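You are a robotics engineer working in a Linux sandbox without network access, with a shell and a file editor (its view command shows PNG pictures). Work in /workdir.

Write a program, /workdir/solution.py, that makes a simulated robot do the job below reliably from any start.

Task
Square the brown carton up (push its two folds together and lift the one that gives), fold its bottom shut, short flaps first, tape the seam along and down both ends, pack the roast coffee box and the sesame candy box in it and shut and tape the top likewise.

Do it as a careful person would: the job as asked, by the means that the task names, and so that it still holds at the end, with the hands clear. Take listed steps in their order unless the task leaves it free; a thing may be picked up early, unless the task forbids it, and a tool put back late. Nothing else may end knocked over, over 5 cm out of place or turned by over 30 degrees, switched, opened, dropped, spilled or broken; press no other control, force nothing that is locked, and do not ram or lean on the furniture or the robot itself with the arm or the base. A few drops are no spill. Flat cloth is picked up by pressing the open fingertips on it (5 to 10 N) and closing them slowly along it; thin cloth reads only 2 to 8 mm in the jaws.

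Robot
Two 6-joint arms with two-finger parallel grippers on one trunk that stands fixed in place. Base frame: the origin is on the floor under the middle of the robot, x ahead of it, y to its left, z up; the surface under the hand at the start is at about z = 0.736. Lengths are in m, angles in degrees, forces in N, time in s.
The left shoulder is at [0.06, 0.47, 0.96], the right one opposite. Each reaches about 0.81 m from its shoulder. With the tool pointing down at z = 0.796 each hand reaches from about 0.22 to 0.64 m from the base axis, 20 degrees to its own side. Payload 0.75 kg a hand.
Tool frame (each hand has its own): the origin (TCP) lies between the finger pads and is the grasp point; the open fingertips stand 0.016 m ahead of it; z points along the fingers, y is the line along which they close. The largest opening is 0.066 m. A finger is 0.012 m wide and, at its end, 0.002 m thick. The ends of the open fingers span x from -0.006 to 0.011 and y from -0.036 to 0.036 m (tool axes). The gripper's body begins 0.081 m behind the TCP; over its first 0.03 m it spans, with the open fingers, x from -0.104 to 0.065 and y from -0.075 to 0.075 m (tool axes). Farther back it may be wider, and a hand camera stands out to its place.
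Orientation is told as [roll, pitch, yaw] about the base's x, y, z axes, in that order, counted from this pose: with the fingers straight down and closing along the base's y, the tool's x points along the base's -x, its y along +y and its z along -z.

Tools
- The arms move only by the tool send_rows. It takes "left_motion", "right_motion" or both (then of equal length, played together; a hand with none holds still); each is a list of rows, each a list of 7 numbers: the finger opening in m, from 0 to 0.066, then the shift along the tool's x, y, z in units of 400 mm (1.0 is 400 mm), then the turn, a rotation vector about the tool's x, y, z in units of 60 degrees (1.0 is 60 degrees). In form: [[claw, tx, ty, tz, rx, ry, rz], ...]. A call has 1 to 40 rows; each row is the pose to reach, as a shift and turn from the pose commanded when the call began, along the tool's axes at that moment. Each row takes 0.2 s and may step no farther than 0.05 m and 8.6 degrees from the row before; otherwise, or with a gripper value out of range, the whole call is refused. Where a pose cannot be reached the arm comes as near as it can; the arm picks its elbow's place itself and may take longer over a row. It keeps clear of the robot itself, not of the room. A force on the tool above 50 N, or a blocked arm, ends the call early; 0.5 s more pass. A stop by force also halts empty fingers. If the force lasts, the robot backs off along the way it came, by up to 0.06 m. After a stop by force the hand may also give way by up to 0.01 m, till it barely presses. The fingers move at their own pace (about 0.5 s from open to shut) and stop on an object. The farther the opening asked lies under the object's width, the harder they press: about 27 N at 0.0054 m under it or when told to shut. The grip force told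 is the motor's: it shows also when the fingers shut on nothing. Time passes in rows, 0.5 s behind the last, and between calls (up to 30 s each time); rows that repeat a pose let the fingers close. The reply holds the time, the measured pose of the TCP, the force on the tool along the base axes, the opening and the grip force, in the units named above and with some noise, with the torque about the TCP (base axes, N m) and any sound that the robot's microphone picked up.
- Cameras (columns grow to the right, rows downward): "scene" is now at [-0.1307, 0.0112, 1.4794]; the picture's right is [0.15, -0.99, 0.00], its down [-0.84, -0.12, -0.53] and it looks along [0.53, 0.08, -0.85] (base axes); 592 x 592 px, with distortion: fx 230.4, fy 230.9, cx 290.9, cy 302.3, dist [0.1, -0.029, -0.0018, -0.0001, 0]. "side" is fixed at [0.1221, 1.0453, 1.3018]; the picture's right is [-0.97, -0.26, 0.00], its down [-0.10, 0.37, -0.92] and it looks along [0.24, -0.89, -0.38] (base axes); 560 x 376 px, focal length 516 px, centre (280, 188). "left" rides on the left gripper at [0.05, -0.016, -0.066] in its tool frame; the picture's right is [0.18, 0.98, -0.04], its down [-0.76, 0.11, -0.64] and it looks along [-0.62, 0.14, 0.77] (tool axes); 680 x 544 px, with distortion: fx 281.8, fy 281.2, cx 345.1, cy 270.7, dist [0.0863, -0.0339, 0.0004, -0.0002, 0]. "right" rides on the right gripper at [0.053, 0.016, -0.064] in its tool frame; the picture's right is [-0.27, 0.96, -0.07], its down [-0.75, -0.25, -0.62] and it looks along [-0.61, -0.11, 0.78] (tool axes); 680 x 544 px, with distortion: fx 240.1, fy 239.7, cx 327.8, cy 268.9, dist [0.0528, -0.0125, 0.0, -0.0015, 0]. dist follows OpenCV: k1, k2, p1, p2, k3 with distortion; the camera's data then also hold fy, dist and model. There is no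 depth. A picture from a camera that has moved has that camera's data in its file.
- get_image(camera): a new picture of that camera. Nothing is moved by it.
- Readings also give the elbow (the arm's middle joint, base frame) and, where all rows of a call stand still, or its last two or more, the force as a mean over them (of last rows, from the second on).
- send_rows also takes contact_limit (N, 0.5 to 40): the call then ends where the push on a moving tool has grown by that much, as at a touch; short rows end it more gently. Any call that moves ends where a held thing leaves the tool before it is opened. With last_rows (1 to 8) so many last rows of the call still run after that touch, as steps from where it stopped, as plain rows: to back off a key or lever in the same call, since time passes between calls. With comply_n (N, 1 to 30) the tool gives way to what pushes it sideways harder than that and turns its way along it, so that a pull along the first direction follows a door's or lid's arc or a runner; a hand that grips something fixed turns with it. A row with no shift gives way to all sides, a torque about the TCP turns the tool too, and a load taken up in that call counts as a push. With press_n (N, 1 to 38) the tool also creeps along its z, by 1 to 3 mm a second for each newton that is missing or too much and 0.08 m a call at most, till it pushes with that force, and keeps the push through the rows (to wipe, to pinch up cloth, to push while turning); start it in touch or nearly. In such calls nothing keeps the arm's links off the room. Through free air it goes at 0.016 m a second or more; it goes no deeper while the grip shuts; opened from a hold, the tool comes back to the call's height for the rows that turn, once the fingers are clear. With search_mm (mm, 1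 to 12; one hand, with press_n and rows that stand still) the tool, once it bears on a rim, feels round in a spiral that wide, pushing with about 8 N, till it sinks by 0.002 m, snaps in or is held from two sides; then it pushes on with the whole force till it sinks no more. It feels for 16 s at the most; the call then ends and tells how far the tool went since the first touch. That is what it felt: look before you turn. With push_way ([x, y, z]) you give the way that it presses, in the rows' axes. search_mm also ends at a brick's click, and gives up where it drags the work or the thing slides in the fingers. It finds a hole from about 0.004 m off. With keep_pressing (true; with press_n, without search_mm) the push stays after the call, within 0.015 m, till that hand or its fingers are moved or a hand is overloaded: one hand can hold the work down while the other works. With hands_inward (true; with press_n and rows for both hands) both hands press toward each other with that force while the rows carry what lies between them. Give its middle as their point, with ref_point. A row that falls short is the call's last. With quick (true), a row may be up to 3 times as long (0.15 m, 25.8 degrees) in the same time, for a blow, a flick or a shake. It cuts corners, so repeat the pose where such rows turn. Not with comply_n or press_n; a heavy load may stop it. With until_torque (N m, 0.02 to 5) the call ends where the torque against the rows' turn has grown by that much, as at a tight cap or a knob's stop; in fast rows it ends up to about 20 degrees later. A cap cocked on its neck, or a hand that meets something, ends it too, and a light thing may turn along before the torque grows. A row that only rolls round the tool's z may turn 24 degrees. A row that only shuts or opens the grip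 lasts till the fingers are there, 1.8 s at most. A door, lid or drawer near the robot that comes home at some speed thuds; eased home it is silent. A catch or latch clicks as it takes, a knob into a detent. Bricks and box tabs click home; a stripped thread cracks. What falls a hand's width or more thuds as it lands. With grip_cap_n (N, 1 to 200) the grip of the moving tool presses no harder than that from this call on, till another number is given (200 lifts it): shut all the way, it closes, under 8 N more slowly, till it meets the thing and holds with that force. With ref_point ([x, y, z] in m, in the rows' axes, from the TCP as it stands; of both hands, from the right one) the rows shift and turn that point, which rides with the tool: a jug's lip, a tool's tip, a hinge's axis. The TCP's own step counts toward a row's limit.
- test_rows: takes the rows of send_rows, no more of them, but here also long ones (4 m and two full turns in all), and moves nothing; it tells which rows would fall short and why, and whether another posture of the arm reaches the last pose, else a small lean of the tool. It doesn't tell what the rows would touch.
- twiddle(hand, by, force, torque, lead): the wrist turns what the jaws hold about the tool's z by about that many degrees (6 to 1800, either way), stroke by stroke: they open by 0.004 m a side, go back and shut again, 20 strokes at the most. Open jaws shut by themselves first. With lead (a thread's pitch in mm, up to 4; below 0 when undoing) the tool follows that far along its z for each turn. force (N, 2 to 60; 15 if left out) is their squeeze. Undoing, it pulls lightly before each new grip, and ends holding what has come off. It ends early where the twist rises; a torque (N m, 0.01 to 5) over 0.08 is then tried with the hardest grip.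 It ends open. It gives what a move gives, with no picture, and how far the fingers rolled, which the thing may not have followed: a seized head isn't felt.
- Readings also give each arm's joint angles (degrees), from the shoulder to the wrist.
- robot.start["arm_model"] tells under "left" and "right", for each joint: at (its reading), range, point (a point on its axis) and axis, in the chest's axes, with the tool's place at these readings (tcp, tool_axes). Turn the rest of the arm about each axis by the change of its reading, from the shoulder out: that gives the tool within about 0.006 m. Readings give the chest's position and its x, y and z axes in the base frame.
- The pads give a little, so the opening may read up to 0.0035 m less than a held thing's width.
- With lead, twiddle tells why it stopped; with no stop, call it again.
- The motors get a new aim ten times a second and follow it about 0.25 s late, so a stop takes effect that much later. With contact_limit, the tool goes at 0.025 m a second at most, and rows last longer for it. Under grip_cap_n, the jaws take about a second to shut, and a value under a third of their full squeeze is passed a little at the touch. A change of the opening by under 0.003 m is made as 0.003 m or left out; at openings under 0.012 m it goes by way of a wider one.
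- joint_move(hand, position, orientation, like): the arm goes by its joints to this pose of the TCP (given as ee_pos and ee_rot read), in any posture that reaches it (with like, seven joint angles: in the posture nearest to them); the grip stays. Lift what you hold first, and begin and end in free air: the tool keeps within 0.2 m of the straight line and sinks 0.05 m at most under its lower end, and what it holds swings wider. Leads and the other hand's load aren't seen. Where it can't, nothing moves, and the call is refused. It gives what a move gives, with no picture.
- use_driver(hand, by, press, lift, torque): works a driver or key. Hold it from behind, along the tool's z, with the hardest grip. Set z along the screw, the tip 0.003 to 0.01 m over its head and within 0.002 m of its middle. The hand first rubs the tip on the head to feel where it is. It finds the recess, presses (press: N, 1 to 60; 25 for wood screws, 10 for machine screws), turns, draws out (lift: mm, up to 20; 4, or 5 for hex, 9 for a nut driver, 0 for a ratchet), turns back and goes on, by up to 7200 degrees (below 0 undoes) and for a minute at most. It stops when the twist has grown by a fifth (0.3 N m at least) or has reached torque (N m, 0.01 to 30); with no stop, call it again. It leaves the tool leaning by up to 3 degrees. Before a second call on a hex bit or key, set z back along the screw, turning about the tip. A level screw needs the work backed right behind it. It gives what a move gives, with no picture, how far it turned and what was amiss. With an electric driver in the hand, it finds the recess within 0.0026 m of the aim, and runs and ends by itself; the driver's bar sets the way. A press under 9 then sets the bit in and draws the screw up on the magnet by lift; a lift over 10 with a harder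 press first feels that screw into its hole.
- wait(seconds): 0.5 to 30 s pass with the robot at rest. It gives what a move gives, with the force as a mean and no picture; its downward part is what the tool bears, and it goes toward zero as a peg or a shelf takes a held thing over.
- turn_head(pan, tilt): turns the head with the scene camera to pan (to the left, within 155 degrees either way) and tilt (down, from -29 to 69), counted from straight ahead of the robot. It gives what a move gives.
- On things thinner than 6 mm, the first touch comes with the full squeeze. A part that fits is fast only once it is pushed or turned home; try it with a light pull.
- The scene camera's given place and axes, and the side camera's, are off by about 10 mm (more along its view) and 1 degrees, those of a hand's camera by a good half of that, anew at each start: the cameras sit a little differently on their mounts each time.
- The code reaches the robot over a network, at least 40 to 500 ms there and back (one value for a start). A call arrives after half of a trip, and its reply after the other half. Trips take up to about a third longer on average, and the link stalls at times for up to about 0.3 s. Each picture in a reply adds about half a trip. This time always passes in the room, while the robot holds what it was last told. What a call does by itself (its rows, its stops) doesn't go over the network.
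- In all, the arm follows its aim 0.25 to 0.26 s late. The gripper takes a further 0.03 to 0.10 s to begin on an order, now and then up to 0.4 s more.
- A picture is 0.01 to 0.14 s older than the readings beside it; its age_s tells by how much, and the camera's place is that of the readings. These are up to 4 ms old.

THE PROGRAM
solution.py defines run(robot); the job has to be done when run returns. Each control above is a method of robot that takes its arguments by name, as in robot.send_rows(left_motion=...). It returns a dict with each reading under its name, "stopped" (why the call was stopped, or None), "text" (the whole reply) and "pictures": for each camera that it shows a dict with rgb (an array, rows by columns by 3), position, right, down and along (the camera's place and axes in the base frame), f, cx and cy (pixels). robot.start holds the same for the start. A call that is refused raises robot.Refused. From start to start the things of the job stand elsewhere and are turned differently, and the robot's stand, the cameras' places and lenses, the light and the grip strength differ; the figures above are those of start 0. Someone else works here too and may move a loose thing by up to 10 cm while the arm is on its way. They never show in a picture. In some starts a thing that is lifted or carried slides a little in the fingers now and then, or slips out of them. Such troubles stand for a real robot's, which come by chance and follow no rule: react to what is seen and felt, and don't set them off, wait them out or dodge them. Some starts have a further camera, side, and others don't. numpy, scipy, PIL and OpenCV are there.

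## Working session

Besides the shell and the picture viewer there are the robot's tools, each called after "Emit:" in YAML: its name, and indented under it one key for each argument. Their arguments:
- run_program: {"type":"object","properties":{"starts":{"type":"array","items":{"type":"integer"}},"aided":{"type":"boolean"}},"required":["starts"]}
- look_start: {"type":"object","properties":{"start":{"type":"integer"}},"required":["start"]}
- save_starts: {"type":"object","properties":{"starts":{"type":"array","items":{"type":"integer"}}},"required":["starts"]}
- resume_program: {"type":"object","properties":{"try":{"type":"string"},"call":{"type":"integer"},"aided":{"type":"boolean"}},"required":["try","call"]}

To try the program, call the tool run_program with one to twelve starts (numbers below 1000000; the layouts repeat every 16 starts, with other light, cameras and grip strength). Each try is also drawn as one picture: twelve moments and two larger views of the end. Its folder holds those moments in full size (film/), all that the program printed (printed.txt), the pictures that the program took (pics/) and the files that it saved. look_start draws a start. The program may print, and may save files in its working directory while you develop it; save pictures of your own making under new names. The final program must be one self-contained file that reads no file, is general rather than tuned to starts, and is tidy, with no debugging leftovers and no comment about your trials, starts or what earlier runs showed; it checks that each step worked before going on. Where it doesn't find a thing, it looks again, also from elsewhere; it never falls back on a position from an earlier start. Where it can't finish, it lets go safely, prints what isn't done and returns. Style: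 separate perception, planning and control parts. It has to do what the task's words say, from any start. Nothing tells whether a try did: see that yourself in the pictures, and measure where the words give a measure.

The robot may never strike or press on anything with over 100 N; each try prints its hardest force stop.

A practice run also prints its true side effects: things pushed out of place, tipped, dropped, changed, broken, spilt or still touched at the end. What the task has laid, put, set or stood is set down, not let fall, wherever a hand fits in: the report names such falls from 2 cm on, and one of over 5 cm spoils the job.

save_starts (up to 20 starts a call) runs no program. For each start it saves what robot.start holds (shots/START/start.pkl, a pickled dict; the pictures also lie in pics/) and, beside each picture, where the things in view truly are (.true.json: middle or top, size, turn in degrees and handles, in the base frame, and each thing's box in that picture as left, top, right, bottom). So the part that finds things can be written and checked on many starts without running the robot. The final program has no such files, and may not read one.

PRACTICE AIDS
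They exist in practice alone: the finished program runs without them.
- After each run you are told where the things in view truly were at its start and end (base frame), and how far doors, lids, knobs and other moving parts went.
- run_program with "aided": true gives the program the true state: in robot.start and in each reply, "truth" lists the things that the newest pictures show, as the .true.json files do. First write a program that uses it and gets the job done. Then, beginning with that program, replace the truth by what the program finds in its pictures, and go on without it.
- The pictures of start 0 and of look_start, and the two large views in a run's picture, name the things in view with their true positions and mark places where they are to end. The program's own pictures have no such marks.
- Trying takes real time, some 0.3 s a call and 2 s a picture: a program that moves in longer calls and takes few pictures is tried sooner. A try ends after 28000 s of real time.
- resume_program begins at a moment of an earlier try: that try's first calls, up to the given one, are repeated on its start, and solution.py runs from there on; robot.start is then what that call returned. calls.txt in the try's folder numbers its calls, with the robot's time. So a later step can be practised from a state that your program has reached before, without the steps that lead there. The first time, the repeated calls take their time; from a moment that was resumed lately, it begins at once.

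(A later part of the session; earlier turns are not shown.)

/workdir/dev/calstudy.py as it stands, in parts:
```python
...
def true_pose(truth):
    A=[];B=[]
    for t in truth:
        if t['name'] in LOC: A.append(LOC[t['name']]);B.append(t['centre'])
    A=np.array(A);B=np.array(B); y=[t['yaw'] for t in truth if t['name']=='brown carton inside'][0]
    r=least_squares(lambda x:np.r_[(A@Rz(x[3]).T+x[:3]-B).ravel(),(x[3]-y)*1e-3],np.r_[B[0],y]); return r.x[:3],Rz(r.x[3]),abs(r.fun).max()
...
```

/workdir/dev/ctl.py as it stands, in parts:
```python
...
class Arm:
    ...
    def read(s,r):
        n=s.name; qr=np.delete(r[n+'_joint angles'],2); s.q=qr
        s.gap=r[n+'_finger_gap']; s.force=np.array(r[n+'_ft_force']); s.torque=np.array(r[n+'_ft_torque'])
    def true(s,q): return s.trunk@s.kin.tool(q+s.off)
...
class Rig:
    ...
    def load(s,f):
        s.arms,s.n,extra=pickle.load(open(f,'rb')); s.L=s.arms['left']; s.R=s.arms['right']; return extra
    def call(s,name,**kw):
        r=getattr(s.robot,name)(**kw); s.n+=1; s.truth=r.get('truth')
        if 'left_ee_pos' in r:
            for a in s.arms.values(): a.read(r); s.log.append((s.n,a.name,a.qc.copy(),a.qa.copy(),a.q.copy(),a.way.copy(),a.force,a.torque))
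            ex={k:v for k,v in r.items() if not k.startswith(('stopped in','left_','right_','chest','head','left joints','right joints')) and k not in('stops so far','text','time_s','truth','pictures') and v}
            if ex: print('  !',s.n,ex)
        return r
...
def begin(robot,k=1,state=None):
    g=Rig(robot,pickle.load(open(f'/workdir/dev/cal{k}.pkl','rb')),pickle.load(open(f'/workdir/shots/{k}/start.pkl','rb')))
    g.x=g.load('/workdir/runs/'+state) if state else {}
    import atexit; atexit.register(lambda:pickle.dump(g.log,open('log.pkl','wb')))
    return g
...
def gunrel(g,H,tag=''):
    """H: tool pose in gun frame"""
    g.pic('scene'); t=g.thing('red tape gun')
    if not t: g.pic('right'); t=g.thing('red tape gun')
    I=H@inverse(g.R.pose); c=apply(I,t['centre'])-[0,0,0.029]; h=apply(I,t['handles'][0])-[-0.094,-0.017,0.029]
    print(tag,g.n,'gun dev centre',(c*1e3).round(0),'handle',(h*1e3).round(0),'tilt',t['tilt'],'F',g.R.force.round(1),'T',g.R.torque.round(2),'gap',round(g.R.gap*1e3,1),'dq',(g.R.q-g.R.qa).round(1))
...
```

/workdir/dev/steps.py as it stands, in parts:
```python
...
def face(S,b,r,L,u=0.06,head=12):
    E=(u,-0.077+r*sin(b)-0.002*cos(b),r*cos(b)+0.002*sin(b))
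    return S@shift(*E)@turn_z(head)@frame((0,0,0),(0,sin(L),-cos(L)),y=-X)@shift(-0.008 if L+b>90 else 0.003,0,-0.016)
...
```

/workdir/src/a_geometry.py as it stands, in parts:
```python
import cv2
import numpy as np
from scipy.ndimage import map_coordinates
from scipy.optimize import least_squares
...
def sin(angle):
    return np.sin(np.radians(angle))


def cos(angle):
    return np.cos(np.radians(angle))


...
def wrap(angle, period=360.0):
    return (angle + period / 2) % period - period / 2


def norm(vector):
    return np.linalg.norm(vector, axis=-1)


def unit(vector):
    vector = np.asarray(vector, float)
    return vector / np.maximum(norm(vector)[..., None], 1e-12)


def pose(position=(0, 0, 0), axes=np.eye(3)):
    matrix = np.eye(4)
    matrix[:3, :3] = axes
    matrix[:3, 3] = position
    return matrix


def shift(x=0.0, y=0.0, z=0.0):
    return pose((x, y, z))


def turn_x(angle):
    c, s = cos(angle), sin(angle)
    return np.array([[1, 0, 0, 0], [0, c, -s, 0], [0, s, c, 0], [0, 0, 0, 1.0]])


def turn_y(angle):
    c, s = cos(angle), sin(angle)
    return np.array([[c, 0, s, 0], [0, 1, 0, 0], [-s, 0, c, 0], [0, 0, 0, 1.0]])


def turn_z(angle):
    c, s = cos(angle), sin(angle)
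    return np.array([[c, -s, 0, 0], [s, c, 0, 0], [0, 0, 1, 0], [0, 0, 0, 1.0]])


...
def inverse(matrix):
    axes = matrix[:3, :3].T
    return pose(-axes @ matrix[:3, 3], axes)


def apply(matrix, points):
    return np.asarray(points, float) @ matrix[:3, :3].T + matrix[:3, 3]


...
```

```bash
cd /workdir && cat > src/b_shapes.py <<'E'


# ----------------------------------------------------------------------------
# Shapes: a thing is a list of convex solids, each given by its vertices
# ----------------------------------------------------------------------------

LENGTH, WIDTH, CARD = 0.22, 0.15, 0.004
LONG_HINGE, SHORT_HINGE, FLAP = 0.0505, 0.0465, 0.077
HALF_TUBE = LONG_HINGE + FLAP
HALF_SHUT = LONG_HINGE + CARD / 2
END = LENGTH / 2 + CARD
SIDE = WIDTH / 2 + CARD

BOX_SIZES = {"sesame candy box": (0.111, 0.050, 0.040), "roast coffee box": (0.121, 0.052, 0.060)}

ROLLER, ROLLER_RADIUS = np.array([0.1405, -0.051, 0.029]), 0.0122
ROLL, ROLL_RADIUS = np.array([0.039, 0.010, 0.029]), 0.055
TAPE_WIDTH = 0.048

DECK_EDGE, DECK_TOP = 0.18, 0.833
BENCH_HEIGHT = 0.74


def cuboid(low, high):
    return np.array([(x, y, z) for x in (low[0], high[0]) for y in (low[1], high[1]) for z in (low[2], high[2])])


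def cylinder(middle, radius, height, sides=24):
    angles = np.arange(sides) * 360 / sides
    ring = np.c_[radius * cos(angles), radius * sin(angles), np.zeros(sides)] + middle
    return np.r_[ring - Z * height / 2, ring + Z * height / 2]


def placed(values):
    """The pose of (x, y, z, heading)."""
    return shift(*values[:3]) @ turn_z(values[3])


def carton_shape(middle, corner=90.0, upper=(0, 0, 0, 0), lower=(0, 0, 0, 0)):
    """Walls and flaps round the tube's middle; flap angles go near, far, right, left and count inward."""
    across = WIDTH / 2 * np.array([cos(corner), sin(corner), 0])
    walls = ((-LENGTH / 2 * X, corner - 90, WIDTH / 2, SHORT_HINGE), (LENGTH / 2 * X, corner + 90, WIDTH / 2, SHORT_HINGE),
             (-across, 90, LENGTH / 2, LONG_HINGE), (across, -90, LENGTH / 2, LONG_HINGE))
    solids = []
    for (centre, inward, half, hinge), up, down in zip(walls, upper, lower):
        wall = middle @ shift(*centre) @ turn_z(inward) @ shift(-CARD / 2)
        solids.append(apply(wall, cuboid((-CARD / 2, -half, -hinge), (CARD / 2, half, hinge))))
        for way, angle in ((1, up), (-1, down)):
            flap = cuboid((-CARD / 2, 0.002 - half, 0), (CARD / 2, half - 0.002, way * FLAP))
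            solids.append(apply(wall @ shift(z=way * hinge) @ turn_y(way * angle), flap))
    return solids


def lying_middle(base, corner):
    """The tube's middle when it lies on a long wall; base is on the bench under that wall's centre."""
    return base @ shift(WIDTH / 2 * cos(corner), 0, CARD + WIDTH / 2 * sin(corner)) @ turn_x(90)


def flat_top(along):
    """Height of the flat carton's upper face."""
    return 2 * CARD + np.minimum(along + LENGTH / 2, WIDTH) * sin(2)


def flat_shape(base):
    """The upper face of the flat carton."""
    left, crease, right = -LENGTH / 2, WIDTH - LENGTH / 2, WIDTH + LENGTH / 2
    plates = ((left, crease, LONG_HINGE), (crease, right, LONG_HINGE),
              (left + 0.003, crease, SHORT_HINGE + FLAP), (crease, right - 0.003, HALF_TUBE))
    return [apply(base, [(x, y, flat_top(x)) for x in (a, b) for y in (-half, half)]) for a, b, half in plates]


def box_shape(base, size):
    return [apply(base, cuboid((-size[0] / 2, -size[1] / 2, 0), (size[0] / 2, size[1] / 2, size[2])))]


def gun_shape(base):
    """The coloured parts of the tape gun, which lies on its side: handle, roll and taped roller."""
    return [apply(base, part) for part in (cuboid((-0.153, -0.028, 0.012), (-0.015, -0.007, 0.046)),
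                                           cylinder(ROLL, ROLL_RADIUS, TAPE_WIDTH),
                                           cylinder(ROLLER, ROLLER_RADIUS, TAPE_WIDTH, 10))]


def arm_spheres(links, gap):
    """Spheres (x, y, z, radius) that enclose an arm; the hand's come first."""
    shoulder, elbow, wrist, _, tool = links
    hand = [(0.002, side * (gap / 2 + out), z, radius) for side in (-1, 1)
            for out, z, radius in ((0.001, 0.010, 0.007), (0.005, -0.005, 0.013), (0.011, -0.025, 0.022), (0.016, -0.05, 0.029))]
    hand += [(0, y, -0.085, 0.03) for y in (-0.055, -0.02, 0.02, 0.055)]
    hand += [(0.055, 0, -0.078, 0.03), (-0.084, 0, -0.113, 0.038), (-0.01, 0, -0.125, 0.038), (0, 0, -0.165, 0.04)]
    hand = np.array(hand)
    spheres = [np.c_[apply(tool, hand[:, :3]), hand[:, 3]]]
    for start, end in ((wrist, elbow), (elbow, shoulder)):
        spheres.append(np.c_[np.linspace(start[:3, 3], end[:3, 3], 7, endpoint=False), np.full(7, 0.048)])
    return np.vstack(spheres)
E
cat > src/c_vision.py <<'E'


# ----------------------------------------------------------------------------
# Perception: pictures, and fitting shapes to the warm-coloured things in them
# ----------------------------------------------------------------------------

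def told_camera(picture):
    u, _, v = np.linalg.svd(np.c_[picture["right"], picture["down"], picture["along"]])
    return pose(picture["position"], u @ v)


def sample(image, pixels, outside=0.0):
    return map_coordinates(image, [pixels[..., 1], pixels[..., 0]], order=1, cval=outside, output=np.float32)


class View:
    """An undistorted picture, with its colours balanced so that the bench is (1, 1, 1)."""

    def __init__(self, picture, camera, white=None):
        self.camera = camera
        self.focal = np.array([picture["f"], picture.get("fy", picture["f"])])
        self.centre = np.array([picture["cx"], picture["cy"]])
        lens = np.eye(3)
        lens[:2] = np.c_[np.diag(self.focal), self.centre]
        raw = cv2.undistort(np.asarray(picture["rgb"], np.float32), lens, np.array(picture.get("dist", np.zeros(5)), float))
        self.white = self.bench_colour(raw, white)
        self.rgb = raw / self.white.astype(np.float32)
        self.tint = self.rgb[..., 0] - self.rgb[..., 2]
        red, green, blue = cv2.split(cv2.GaussianBlur(self.rgb, (0, 0), 0.8) + 0.02)
        self.warmth = np.log(red / blue)
        self.hue = (red - green) / np.maximum(red - blue, 0.02)
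        self.warm = (red - blue > 0.19) & (self.warmth > 0.22)
        self.hidden = ((red < 0.38) & ~self.warm).astype(np.uint8)

    def bench_colour(self, raw, white):
        """The bench is the least warm of the large bright areas; a known cast helps to pick it out."""
        x, y = np.mgrid[0.3:0.7:0.01, -0.55:0.4:0.01]
        pixels = self.project(np.c_[x.ravel(), y.ravel(), np.full(x.size, BENCH_HEIGHT)])
        colours = np.stack([sample(raw[..., c], pixels) for c in range(3)], axis=1)
        colours = colours[colours.min(axis=1) > 30]
        if white is not None:
            colours = colours[np.ptp(np.log(colours / white), axis=1) < 0.12]
        if len(colours) < 20:
            return np.full(3, 170.0) if white is None else white
        colours = colours[colours.sum(axis=1) > 0.65 * np.percentile(colours.sum(axis=1), 85)]
        warmth = colours[:, 0] / colours[:, 2]
        return np.median(colours[warmth <= 1.12 * np.percentile(warmth, 15)], axis=0)

    def project(self, points, camera=None):
        local = apply(inverse(self.camera if camera is None else camera), points)
        return local[..., :2] / np.maximum(local[..., 2:], 0.01) * self.focal + self.centre

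    def hull(self, solid):
        return cv2.convexHull(np.round(self.project(solid).clip(-3000, 3000) * 8).astype(np.int32))

    def silhouette(self, solids, grow=0):
        mask = np.zeros(self.tint.shape, np.uint8)
        for solid in solids:
            cv2.fillConvexPoly(mask, self.hull(solid), 1, shift=3)
        return cv2.dilate(mask, np.ones((2 * grow + 1,) * 2, np.uint8)) if grow else mask

    def hide(self, spheres):
        """Marks where the robot's arms and its deck may stand in front of things."""
        behind_deck = self.camera[0, 3] < DECK_EDGE
        mask = self.silhouette([cuboid((0.1, -0.6, DECK_TOP), (DECK_EDGE + 0.012, 0.6, DECK_TOP))] * int(behind_deck))
        local = apply(inverse(self.camera), spheres[:, :3])
        for centre, point, radius in zip(self.project(spheres[:, :3]), local, spheres[:, 3]):
            if point[2] > 0.15:
                cv2.circle(mask, (int(centre[0]), int(centre[1])), int(radius * self.focal[0] / point[2] + 1), 1, -1)
        self.hidden |= mask & ~self.warm

    def votes(self, wanted=None):
        """+1 where a thing may be, -1 where it cannot, 0 where the view is blocked."""
        wanted = self.warm if wanted is None else wanted
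        return np.where(wanted, 1.0, self.hidden - 1.0).astype(np.float32)

    def cover(self, votes, solids):
        """The votes that a shape collects, and its area."""
        mask = self.silhouette(solids)
        x, y, w, h = cv2.boundingRect(mask)
        mask = mask[y:y + h, x:x + w]
        return float((votes[y:y + h, x:x + w] * mask).sum()), max(int(mask.sum()), 1)

    def outline(self, solids):
        """Points on the silhouette, as (vertex, vertex, share between them), and their outward normals."""
        first, second, share, normals, count = [], [], [], [], 0
        corners = [self.project(solid) for solid in solids]
        spacing = np.clip(np.ptp(np.vstack(corners), axis=0).max() / 45, 2, 8)
        for pixels in corners:
            ring = cv2.convexHull(pixels.astype(np.float32), returnPoints=False)[:, 0]
            for i, j in zip(ring, np.roll(ring, -1)):
                edge = pixels[j] - pixels[i]
                n = int(min(norm(edge), 1500) / spacing + 0.4)
                first += [count + i] * n
                second += [count + j] * n
                share += [(k + 0.5) / n for k in range(n)]
                normals += [unit((edge[1], -edge[0]))] * n
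            count += len(pixels)
        marks, normals = np.c_[first, second, share], np.reshape(normals, (-1, 2))
        outside = self.project(marked_points(solids, marks)) + 2.5 * normals
        free = sample(self.silhouette(solids), outside, outside=1.0) < 0.1
        return marks[free], normals[free]

    def edges(self, solids, reach):
        """Looks across the silhouette for the step from warm to grey; also tells how much of it is in view."""
        marks, normals = self.outline(solids)
        pixels = self.project(marked_points(solids, marks))
        steps = np.arange(-reach - 2, reach + 2.1, 0.5)
        line = pixels[:, None] + steps[:, None] * normals[:, None]
        sideways = (normals[:, ::-1] * (1, -1))[:, None]
        profile = sum(sample(self.tint, line + side * sideways) for side in (-1, 0, 1)) / 3
        fall = -gaussian_filter1d(profile, 1.6, axis=1, order=1, mode="nearest")
        best = np.argmax(fall * (np.abs(steps) <= reach) * np.exp(-0.7 * (steps / reach) ** 2), axis=1)
        rows = np.arange(len(best))
        before, peak, after = (fall[rows, np.clip(best + k, 0, len(steps) - 1)] for k in (-1, 0, 1))
        offset = steps[best] + 0.25 * ((after - before) / np.maximum(2 * peak - before - after, 1e-6)).clip(-2, 2)
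        found = pixels + offset[:, None] * normals
        in_view = sample(self.hidden, pixels + 2.5 * normals, outside=1.0) < 0.3
        good = (peak > 0.014) & (np.abs(offset) < reach)
        for out in (2.0, 3.5):
            good &= sample(self.hidden, found + out * normals, outside=1.0) < 0.3
        return Edges(marks[good], normals[good], found[good], int((in_view | good).sum()))


def marked_points(solids, marks):
    vertices = np.vstack(solids)
    share = marks[:, 2:]
    return vertices[marks[:, 0].astype(int)] * (1 - share) + vertices[marks[:, 1].astype(int)] * share


@dataclass
class Edges:
    marks: np.ndarray
    normals: np.ndarray
    pixels: np.ndarray
    in_view: int

    def misfit(self, view, solids, camera=None):
        return ((view.project(marked_points(solids, self.marks), camera) - self.pixels) * self.normals).sum(axis=1)


@dataclass
class Fit:
    values: np.ndarray
    support: float
    points: int

    @property
    def good(self):
        return self.support > 0.5 and self.points >= 12


def soften(misfit, scale):
    """Residuals whose squares grow only slowly for outliers."""
    return np.sign(misfit) * np.sqrt(np.log1p((misfit / scale) ** 2))


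def settle(view, shape, guess, steps, votes=None):
    """Coarse search for the values with which a shape covers most of the wanted colour."""
    votes = view.votes() if votes is None else votes
    values, steps = np.array(guess, float), np.array(steps, float)
    best = view.cover(votes, shape(values))[0]
    random = np.random.default_rng(0)
    for scale in (1, 0.5, 0.25, 0.12):
        moves = np.r_[np.diag(steps)[steps > 0], 0.7 * steps * random.normal(size=(4, len(steps)))] * scale
        for _ in range(4):
            before = best
            for move in np.r_[moves, -moves]:
                score = view.cover(votes, shape(values + move))[0]
                if score > best:
                    best, values = score, values + move
            if best == before:
                break
    return values


def fit(views, shape, guess, spread, reach=6.0, prior=None):
    """Fits a shape's silhouette to the edges in some views; values with no spread stay fixed."""
    values, spread = np.array(guess, float), np.array(spread, float)
    prior = values if prior is None else np.array(prior, float)
    basis = np.diag(spread)[spread > 0]
    state = (values - prior)[spread > 0] / spread[spread > 0]
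    for span in (reach, 0.7 * reach, 3.0, 2.0):
        edges = [view.edges(shape(values), span) for view in views]

        def misfits(state):
            solids = shape(prior + state @ basis)
            return np.concatenate([edge.misfit(view, solids) for view, edge in zip(views, edges)])

        state = least_squares(lambda s: np.r_[soften(misfits(s), span / 3), s], state, max_nfev=12).x
        values = prior + state @ basis
    near = int((np.abs(misfits(state)) < 1.3).sum())
    return Fit(values, near / max(sum(edge.in_view for edge in edges), 1), near)


class Plan:
    """A view of the bench from straight above."""

    CELL = 0.005
    GRID = np.mgrid[0.1:0.9:CELL, -0.85:0.7:CELL]

    def __init__(self, view, height):
        self.pixels = view.project(np.dstack([*self.GRID, np.full(self.GRID[0].shape, height)]))

    def of(self, image):
        return sample(image.astype(np.float32), self.pixels)

    @classmethod
    def at(cls, image, points):
        cells = (np.asarray(points)[..., :2] - cls.GRID[:, 0, 0]) / cls.CELL
        return sample(image, np.atleast_2d(cells[..., ::-1]))

    def match(self, layers, headings):
        """The (x, y, heading) at which templates, given as functions of local x and y, score best."""
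        dx, dy = np.mgrid[-50:51, -50:51] * self.CELL
        images = [(self.of(image), template) for image, template in layers]
        best = (-np.inf, None)
        for angle in headings:
            x, y = dx * cos(angle) + dy * sin(angle), dy * cos(angle) - dx * sin(angle)
            score = sum(cv2.filter2D(image, -1, template(x, y).astype(np.float32), borderType=cv2.BORDER_CONSTANT)
                        for image, template in images)
            score[self.GRID[0] > 0.74] = -np.inf
            cell = np.unravel_index(np.argmax(score), score.shape)
            if score[cell] > best[0]:
                best = (score[cell], (self.GRID[0][cell], self.GRID[1][cell], angle))
        return best[1]


def framed_rectangle(length, width, rim):
    """A template that wants its inside filled and its rim empty."""
    def template(x, y):
        out = np.maximum(np.abs(x) - length / 2, np.abs(y) - width / 2)
        return np.where(out < 0, 1.0, np.where(out < rim, -0.5, 0.0))
    return template


def card_pixels(view):
    return view.warm & (view.warmth < 1.15) & (view.hue > 0.3) & (view.hue < 0.7)


def spot_flat_carton(view, bench):
    """Both readings of the flat carton's place, as (x, y, z, heading) of its base."""
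    template = framed_rectangle(LENGTH + WIDTH, 2 * HALF_TUBE, 0.03)
    x, y, angle = Plan(view, bench + 0.01).match([(view.votes(card_pixels(view)), template)], range(-180, 0, 4))
    return [np.r_[x - WIDTH / 2 * cos(a), y - WIDTH / 2 * sin(a), bench, a] for a in (angle, angle + 180)]


def slot_darkness(view, base):
    """How clearly the slots between short and long flaps show where this reading puts them."""
    x, y = np.meshgrid(WIDTH - LENGTH / 2 + np.arange(-0.016, 0.0161, 0.001), np.r_[-0.115:-0.06:0.004, 0.06:0.115:0.004])
    pixels = view.project(apply(base, np.dstack([x, y, flat_top(x)])))
    red = sample(view.rgb[..., 0], pixels)
    rows = (sample(view.warm.astype(np.uint8), pixels)[:, [0, -1]] > 0.5).all(axis=1)
    return (np.median(red, axis=1) - red.min(axis=1))[rows].mean() if rows.sum() > 5 else 0.0


def spot_gun(view, bench):
    vivid = view.warm & (view.warmth > 1.1)
    red, orange = vivid & (view.hue > 0.68), vivid & (view.hue < 0.62)

    def radius(x, y):
        return np.hypot(x - ROLL[0], y - ROLL[1])

    def handle(x, y):
        return (np.abs(x + 0.088) < 0.065) & (np.abs(y + 0.0175) < 0.012)

    layers = [(view.votes(red), lambda x, y: (radius(x, y) < 0.033) | handle(x, y)),
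              (view.votes(orange), lambda x, y: np.abs(radius(x, y) - 0.048) < 0.007)]
    x, y, angle = Plan(view, bench + 0.05).match(layers, range(-180, 180, 8))
    return np.r_[x, y, bench, angle]


def box_colour(view, name):
    """How strongly each pixel shows the box's own colour: yellow for the candy, red for the coffee."""
    excess = view.tint * (2 * view.hue - 1)
    return np.clip((-excess if "candy" in name else excess) / 0.2, 0, 1) * (view.warm & (view.warmth > 0.5))


def spot_box(view, bench, name, others):
    size = BOX_SIZES[name]
    colour = box_colour(view, name) * (1 - view.silhouette(others, 3))
    plan = Plan(view, bench + size[2] / 2)
    x, y, angle = plan.match([(colour - 0.1, framed_rectangle(size[0] + 0.02, size[1] + 0.03, 0.04))], range(0, 180, 15))
    return np.r_[x, y, bench, angle, size]
E
sed -i 's/^import cv2$/from dataclasses import dataclass\n\nimport cv2/; s/^from scipy.ndimage import map_coordinates/from scipy.ndimage import gaussian_filter1d, map_coordinates/' src/a_geometry.py
cat > dev/lib.py <<'E'
"""loads src/* into one namespace, with true file names in tracebacks"""
import glob as _g,pickle,json,sys,time
for _f in sorted(_g.glob('/workdir/src/[a-z]_*.py')): exec(compile(open(_f).read(),_f,'exec'))
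np.set_printoptions(precision=3,suppress=True,linewidth=200)
def truth(k):
    return {t['name']:t for j in(k%16,k%16+16) for f in sorted(_g.glob(f'/workdir/shots/{j}/pics/*.true.json')) for t in json.load(open(f))['things']}
def start(k): return pickle.load(open(f'/workdir/shots/{k}/start.pkl','rb'))
def draw(view,shapes,zoom=3,pad=25,box=None):
    im=cv2.resize((view.rgb[...,::-1]*170).clip(0,255).astype(np.uint8),None,fx=zoom,fy=zoom,interpolation=cv2.INTER_CUBIC); A=[]
    for solids in shapes:
        m,n=view.outline(solids); P=view.project(marked_points(solids,m)); A.append(P); e=view.edges(solids,2.5)
        for p in P: cv2.circle(im,tuple(((p+.5)*zoom).astype(int).tolist()),1,(255,0,0),-1)
        for p in e.pixels: cv2.circle(im,tuple(((p+.5)*zoom).astype(int).tolist()),1,(0,255,0),-1)
    A=np.vstack(A+[np.zeros((0,2))])
    if box is None and not len(A): return im
    x0,y0,x1,y1=(np.array(box if box is not None else np.r_[A.min(0)-pad,A.max(0)+pad]).clip(0)*zoom).astype(int); return im[y0:y1,x0:x1]
def sheet(T,cols,w,h,out='/tmp/m.png',names=None):
    R=[]
    for i,t in enumerate(T):
        s=min(w/t.shape[1],h/t.shape[0]); t=cv2.resize(t,(max(1,int(t.shape[1]*s)),max(1,int(t.shape[0]*s))),interpolation=cv2.INTER_AREA); t=np.pad(t,((0,h-t.shape[0]),(0,w-t.shape[1]),(0,0)))
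        if names: cv2.putText(t,str(names[i]),(3,14),0,.5,(0,0,255))
        R.append(t)
    while len(R)%cols: R.append(R[0]*0)
    cv2.imwrite(out,np.vstack([np.hstack(R[i:i+cols]) for i in range(0,len(R),cols)]))
E
cat > dev/t_spot.py <<'E'
from lib import *
T=[]
for k in range(32):
    t=truth(k); p=start(k)['pictures']['scene']; v=View(p,told_camera(p)); v.hide(np.zeros((0,4))); t0=time.time()
    c=t['brown carton inside']; zt=c.get('top',c.get('centre'))[2]-0.0785
    F=[fit([v],lambda a:flat_shape(placed(a)),g,(.02,.02,.015,5)) for g in spot_flat_carton(v,.74)]; D=[slot_darkness(v,placed(f.values)) for f in F]; f=F[np.argmax(D)]; z=f.values[2]
    o=f"{k} cart {wrap(f.values[3]-c['yaw']):.0f} dz{(z-zt)*1e3:.0f} s{f.support:.2f} {max(D):.2f}/{min(D):.2f}"; S=[flat_shape(placed(f.values))]
    sh=lambda a:gun_shape(placed(a)); g=fit([v],sh,settle(v,sh,spot_gun(v,z),(.01,.01,0,5)),(.02,.02,0,5),4); S.append(sh(g.values)); x=t.get('red tape gun')
    o+=f" | gun s{g.support:.2f} "+(f"{((g.values[:2]-x['centre'][:2])*1e3).round()} {wrap(g.values[3]-x['yaw']):.0f}" if x else str(g.values))
    for n in BOX_SIZES:
        sh=lambda a:box_shape(placed(a),a[4:]); vt=v.votes()*(1-v.silhouette(S[0]+S[1])); b=fit([v],sh,settle(v,sh,spot_box(v,z,n,S[0]+S[1]),(.01,.01,0,15,0,0,0),vt),(.02,.02,0,10,.007,.003,.003),4); S.append(sh(b.values)); x=t[n]
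        o+=f" | s{b.support:.2f} {((b.values[:2]-x['centre'][:2])*1e3).round()} {wrap(b.values[3]-x['yaw'],180):.0f} {((b.values[4:]-x['size'])*1e3).round()}"
    print(o.replace('.]',']').replace('. ',' '),f'{time.time()-t0:.1f}s'); T.append(draw(v,S,2,10))
sheet(T[:12],3,600,280)
E
cd dev && python3 t_spot.py
```

```text
0 cart 1 dz5 s1.00 0.29/0.02 | gun s0.88 [-2 11] -0 | s1.00 [3 8] 1 [-1 -4 -3] | s0.98 [4 6] -0 [-4 -3 -3] 0.7s
1 cart 1 dz7 s0.98 0.33/0.03 | gun s0.87 [-6  9] -1 | s1.00 [-2  3] 0 [-2 -3 -1] | s1.00 [-4  2] -0 [-1 -8 -7] 0.7s
2 cart 1 dz4 s0.94 0.44/0.02 | gun s0.91 [8 7] -1 | s1.00 [10  3] 0 [-1 -3 -2] | s1.00 [15  4] -0 [-2 -4 -6] 0.6s
3 cart 0 dz4 s0.99 0.39/0.03 | gun s0.92 [  0.56   -0.396   0.738 -25.624] | s1.00 [23 17] 0 [ 2 -7 -6] | s1.00 [16 12] 1 [-4 -2 -2] 0.6s
4 cart -0 dz9 s0.97 0.27/0.02 | gun s0.91 [-19  16] -0 | s1.00 [-7 12] -1 [-2 -1  1] | s1.00 [-7 12] -1 [ 4 -8 -7] 0.6s
5 cart 1 dz5 s0.98 0.36/0.02 | gun s0.73 [ 1 -5] -0 | s1.00 [-9 -8] 0 [-4 -3 -1] | s1.00 [ -6 -10] 0 [-4 -4 -3] 0.7s
6 cart 1 dz11 s1.00 0.23/0.02 | gun s0.84 [-9 -0] -0 | s1.00 [-8 -4] 1 [-1 -2 -2] | s1.00 [-10  -3] 1 [-1 -9 -4] 0.7s
7 cart 0 dz-13 s0.96 0.25/0.02 | gun s0.91 [ 9 18] 0 | s1.00 [ 8 16] -1 [-1 -3 -3] | s1.00 [ 7 15] -0 [-4 -3 -3] 0.7s
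8 cart -1 dz11 s0.98 0.42/0.05 | gun s0.64 [-24  16] -1 | s1.00 [-2  9] -1 [-0 -3  1] | s0.78 [-4  5] -1 [-3 -2  1] 0.7s
9 cart 1 dz-25 s0.97 0.35/0.01 | gun s0.87 [ 0.48  -0.516  0.712 57.721] | s1.00 [-2 -4] 0 [ 7 -1  2] | s1.00 [1 4] 1 [-3 -4 -3] 0.7s
10 cart 3 dz37 s0.67 0.32/0.02 | gun s0.95 [  0.515  -0.444   0.781 -26.753] | s1.00 [16  9] 0 [-2 -2 -1] | s1.00 [19 11] -0 [ 0 -3 -2] 0.6s
11 cart 0 dz5 s0.99 0.43/0.02 | gun s0.96 [-3 10] 1 | s1.00 [-2  4] 0 [-1 -2 -0] | s0.94 [-8  4] 1 [  9 -11  -5] 0.6s
12 cart -1 dz5 s0.91 0.35/0.01 | gun s0.81 [  0.459  -0.606   0.75  -33.992] | s0.85 [12 -9] -1 [ 7 -4 -1] | s1.00 [ 16 -10] -1 [-3 -9 -7] 0.6s
13 cart 1 dz14 s1.00 0.41/0.03 | gun s0.89 [-13  -7] 1 | s1.00 [-10  -8] 0 [-2 -2 -0] | s0.98 [-9 -7] -0 [-2 -4 -2] 0.6s
14 cart -1 dz-20 s1.00 0.43/0.04 | gun s0.84 [-1  5] -1 | s1.00 [ 9 -3] -0 [-3 -1  0] | s0.96 [10 -3] -1 [ 1 -3 -0] 0.7s
15 cart -0 dz7 s0.94 0.31/0.02 | gun s0.66 [-17 -17] -1 | s0.97 [-11 -13] -0 [-2 -3 -2] | s1.00 [-14 -14] -1 [-6 -3  0] 0.7s
16 cart 1 dz-21 s1.00 0.33/0.03 | gun s0.87 [-19   7] 0 | s1.00 [-16   3] 1 [-2 -4 -3] | s0.86 [-21   2] -2 [-6 -6 -4] 0.7s
17 cart 2 dz13 s0.97 0.36/0.04 | gun s0.95 [10 -3] -1 | s1.00 [ 1 -6] 1 [-3 -3 -2] | s1.00 [ 4 -4] 1 [ 1 -8 -7] 0.7s
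18 cart -1 dz-1 s0.96 0.44/0.02 | gun s0.91 [ -2 -12] -2 | s1.00 [  9 -11] -1 [-2 -4 -3] | s1.00 [ 10 -17] -1 [-5 -2 -4] 0.7s
19 cart 0 dz3 s1.00 0.35/0.09 | gun s0.91 [  0.556  -0.419   0.738 -26.08 ] | s1.00 [ 9 -4] -1 [-3 -4 -4] | s1.00 [ 5 -8] 0 [-2 -6 -7] 0.7s
20 cart 0 dz3 s0.98 0.29/0.09 | gun s0.88 [-9 17] -0 | s1.00 [-1 14] -1 [-2 -3  1] | s1.00 [-2 14] -1 [-2 -6 -4] 0.6s
21 cart 2 dz11 s0.98 0.37/0.01 | gun s0.75 [35 -5] 0 | s1.00 [21 -8] 1 [-3 -2 -2] | s1.00 [ 22 -13] 1 [-5 -5 -5] 0.6s
22 cart -1 dz-12 s1.00 0.31/0.03 | gun s0.83 [9 6] -2 | s1.00 [29 -2] -1 [-1 -1 -2] | s1.00 [24  2] -1 [ 1 -9 -6] 0.7s
23 cart -1 dz23 s0.87 0.51/0.01 | gun s0.91 [-13  19] -1 | s1.00 [ 4 12] -1 [ 1 -3 -3] | s1.00 [-1 13] -1 [-1 -2 -2] 0.7s
24 cart -0 dz-30 s1.00 0.28/0.04 | gun s0.88 [-3  3] -1 | s1.00 [ 5 -1] -1 [-2 -1  1] | s0.93 [3 1] 3 [-5 -4  0] 0.7s
25 cart -0 dz13 s0.99 0.52/0.01 | gun s0.74 [ 0.474 -0.515  0.75  54.401] | s0.98 [21 -8] -1 [-3 -1  1] | s1.00 [ 20 -10] -0 [-2 -6 -5] 0.7s
26 cart 0 dz-12 s1.00 0.42/0.02 | gun s0.94 [  0.509  -0.446   0.733 -25.993] | s1.00 [6 5] 1 [-2 -1 -0] | s1.00 [7 6] -0 [-1 -3 -3] 0.6s
27 cart 1 dz4 s0.99 0.37/0.03 | gun s0.92 [13  2] 0 | s1.00 [ 8 -4] 1 [-4 -6 -2] | s0.88 [ 7 -5] 1 [-6 -3 -3] 0.7s
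28 cart -0 dz29 s1.00 0.33/0.01 | gun s0.74 [  0.425  -0.594   0.774 -33.185] | s0.88 [-27   8] 0 [10 -1  1] | s0.58 [-16   3] -25 [-3  1  0] 0.7s
29 cart 1 dz-8 s0.99 0.42/0.03 | gun s0.69 [8 1] -1 | s1.00 [ 2 -1] 1 [-3 -1 -0] | s0.98 [ 3 -1] 0 [-3 -2 -1] 0.6s
30 cart 0 dz-2 s0.96 0.26/0.02 | gun s0.91 [13 -1] -1 | s1.00 [ 9 -2] 1 [-3 -0  0] | s0.98 [ 7 -4] 0 [-4 -2 -0] 0.7s
31 cart 1 dz26 s0.96 0.29/0.02 | gun s0.87 [-4 -7] 0 | s1.00 [-6 -8] 0 [-3 -3 -2] | s1.00 [-6 -6] -0 [-4 -3 -1] 0.6s
```

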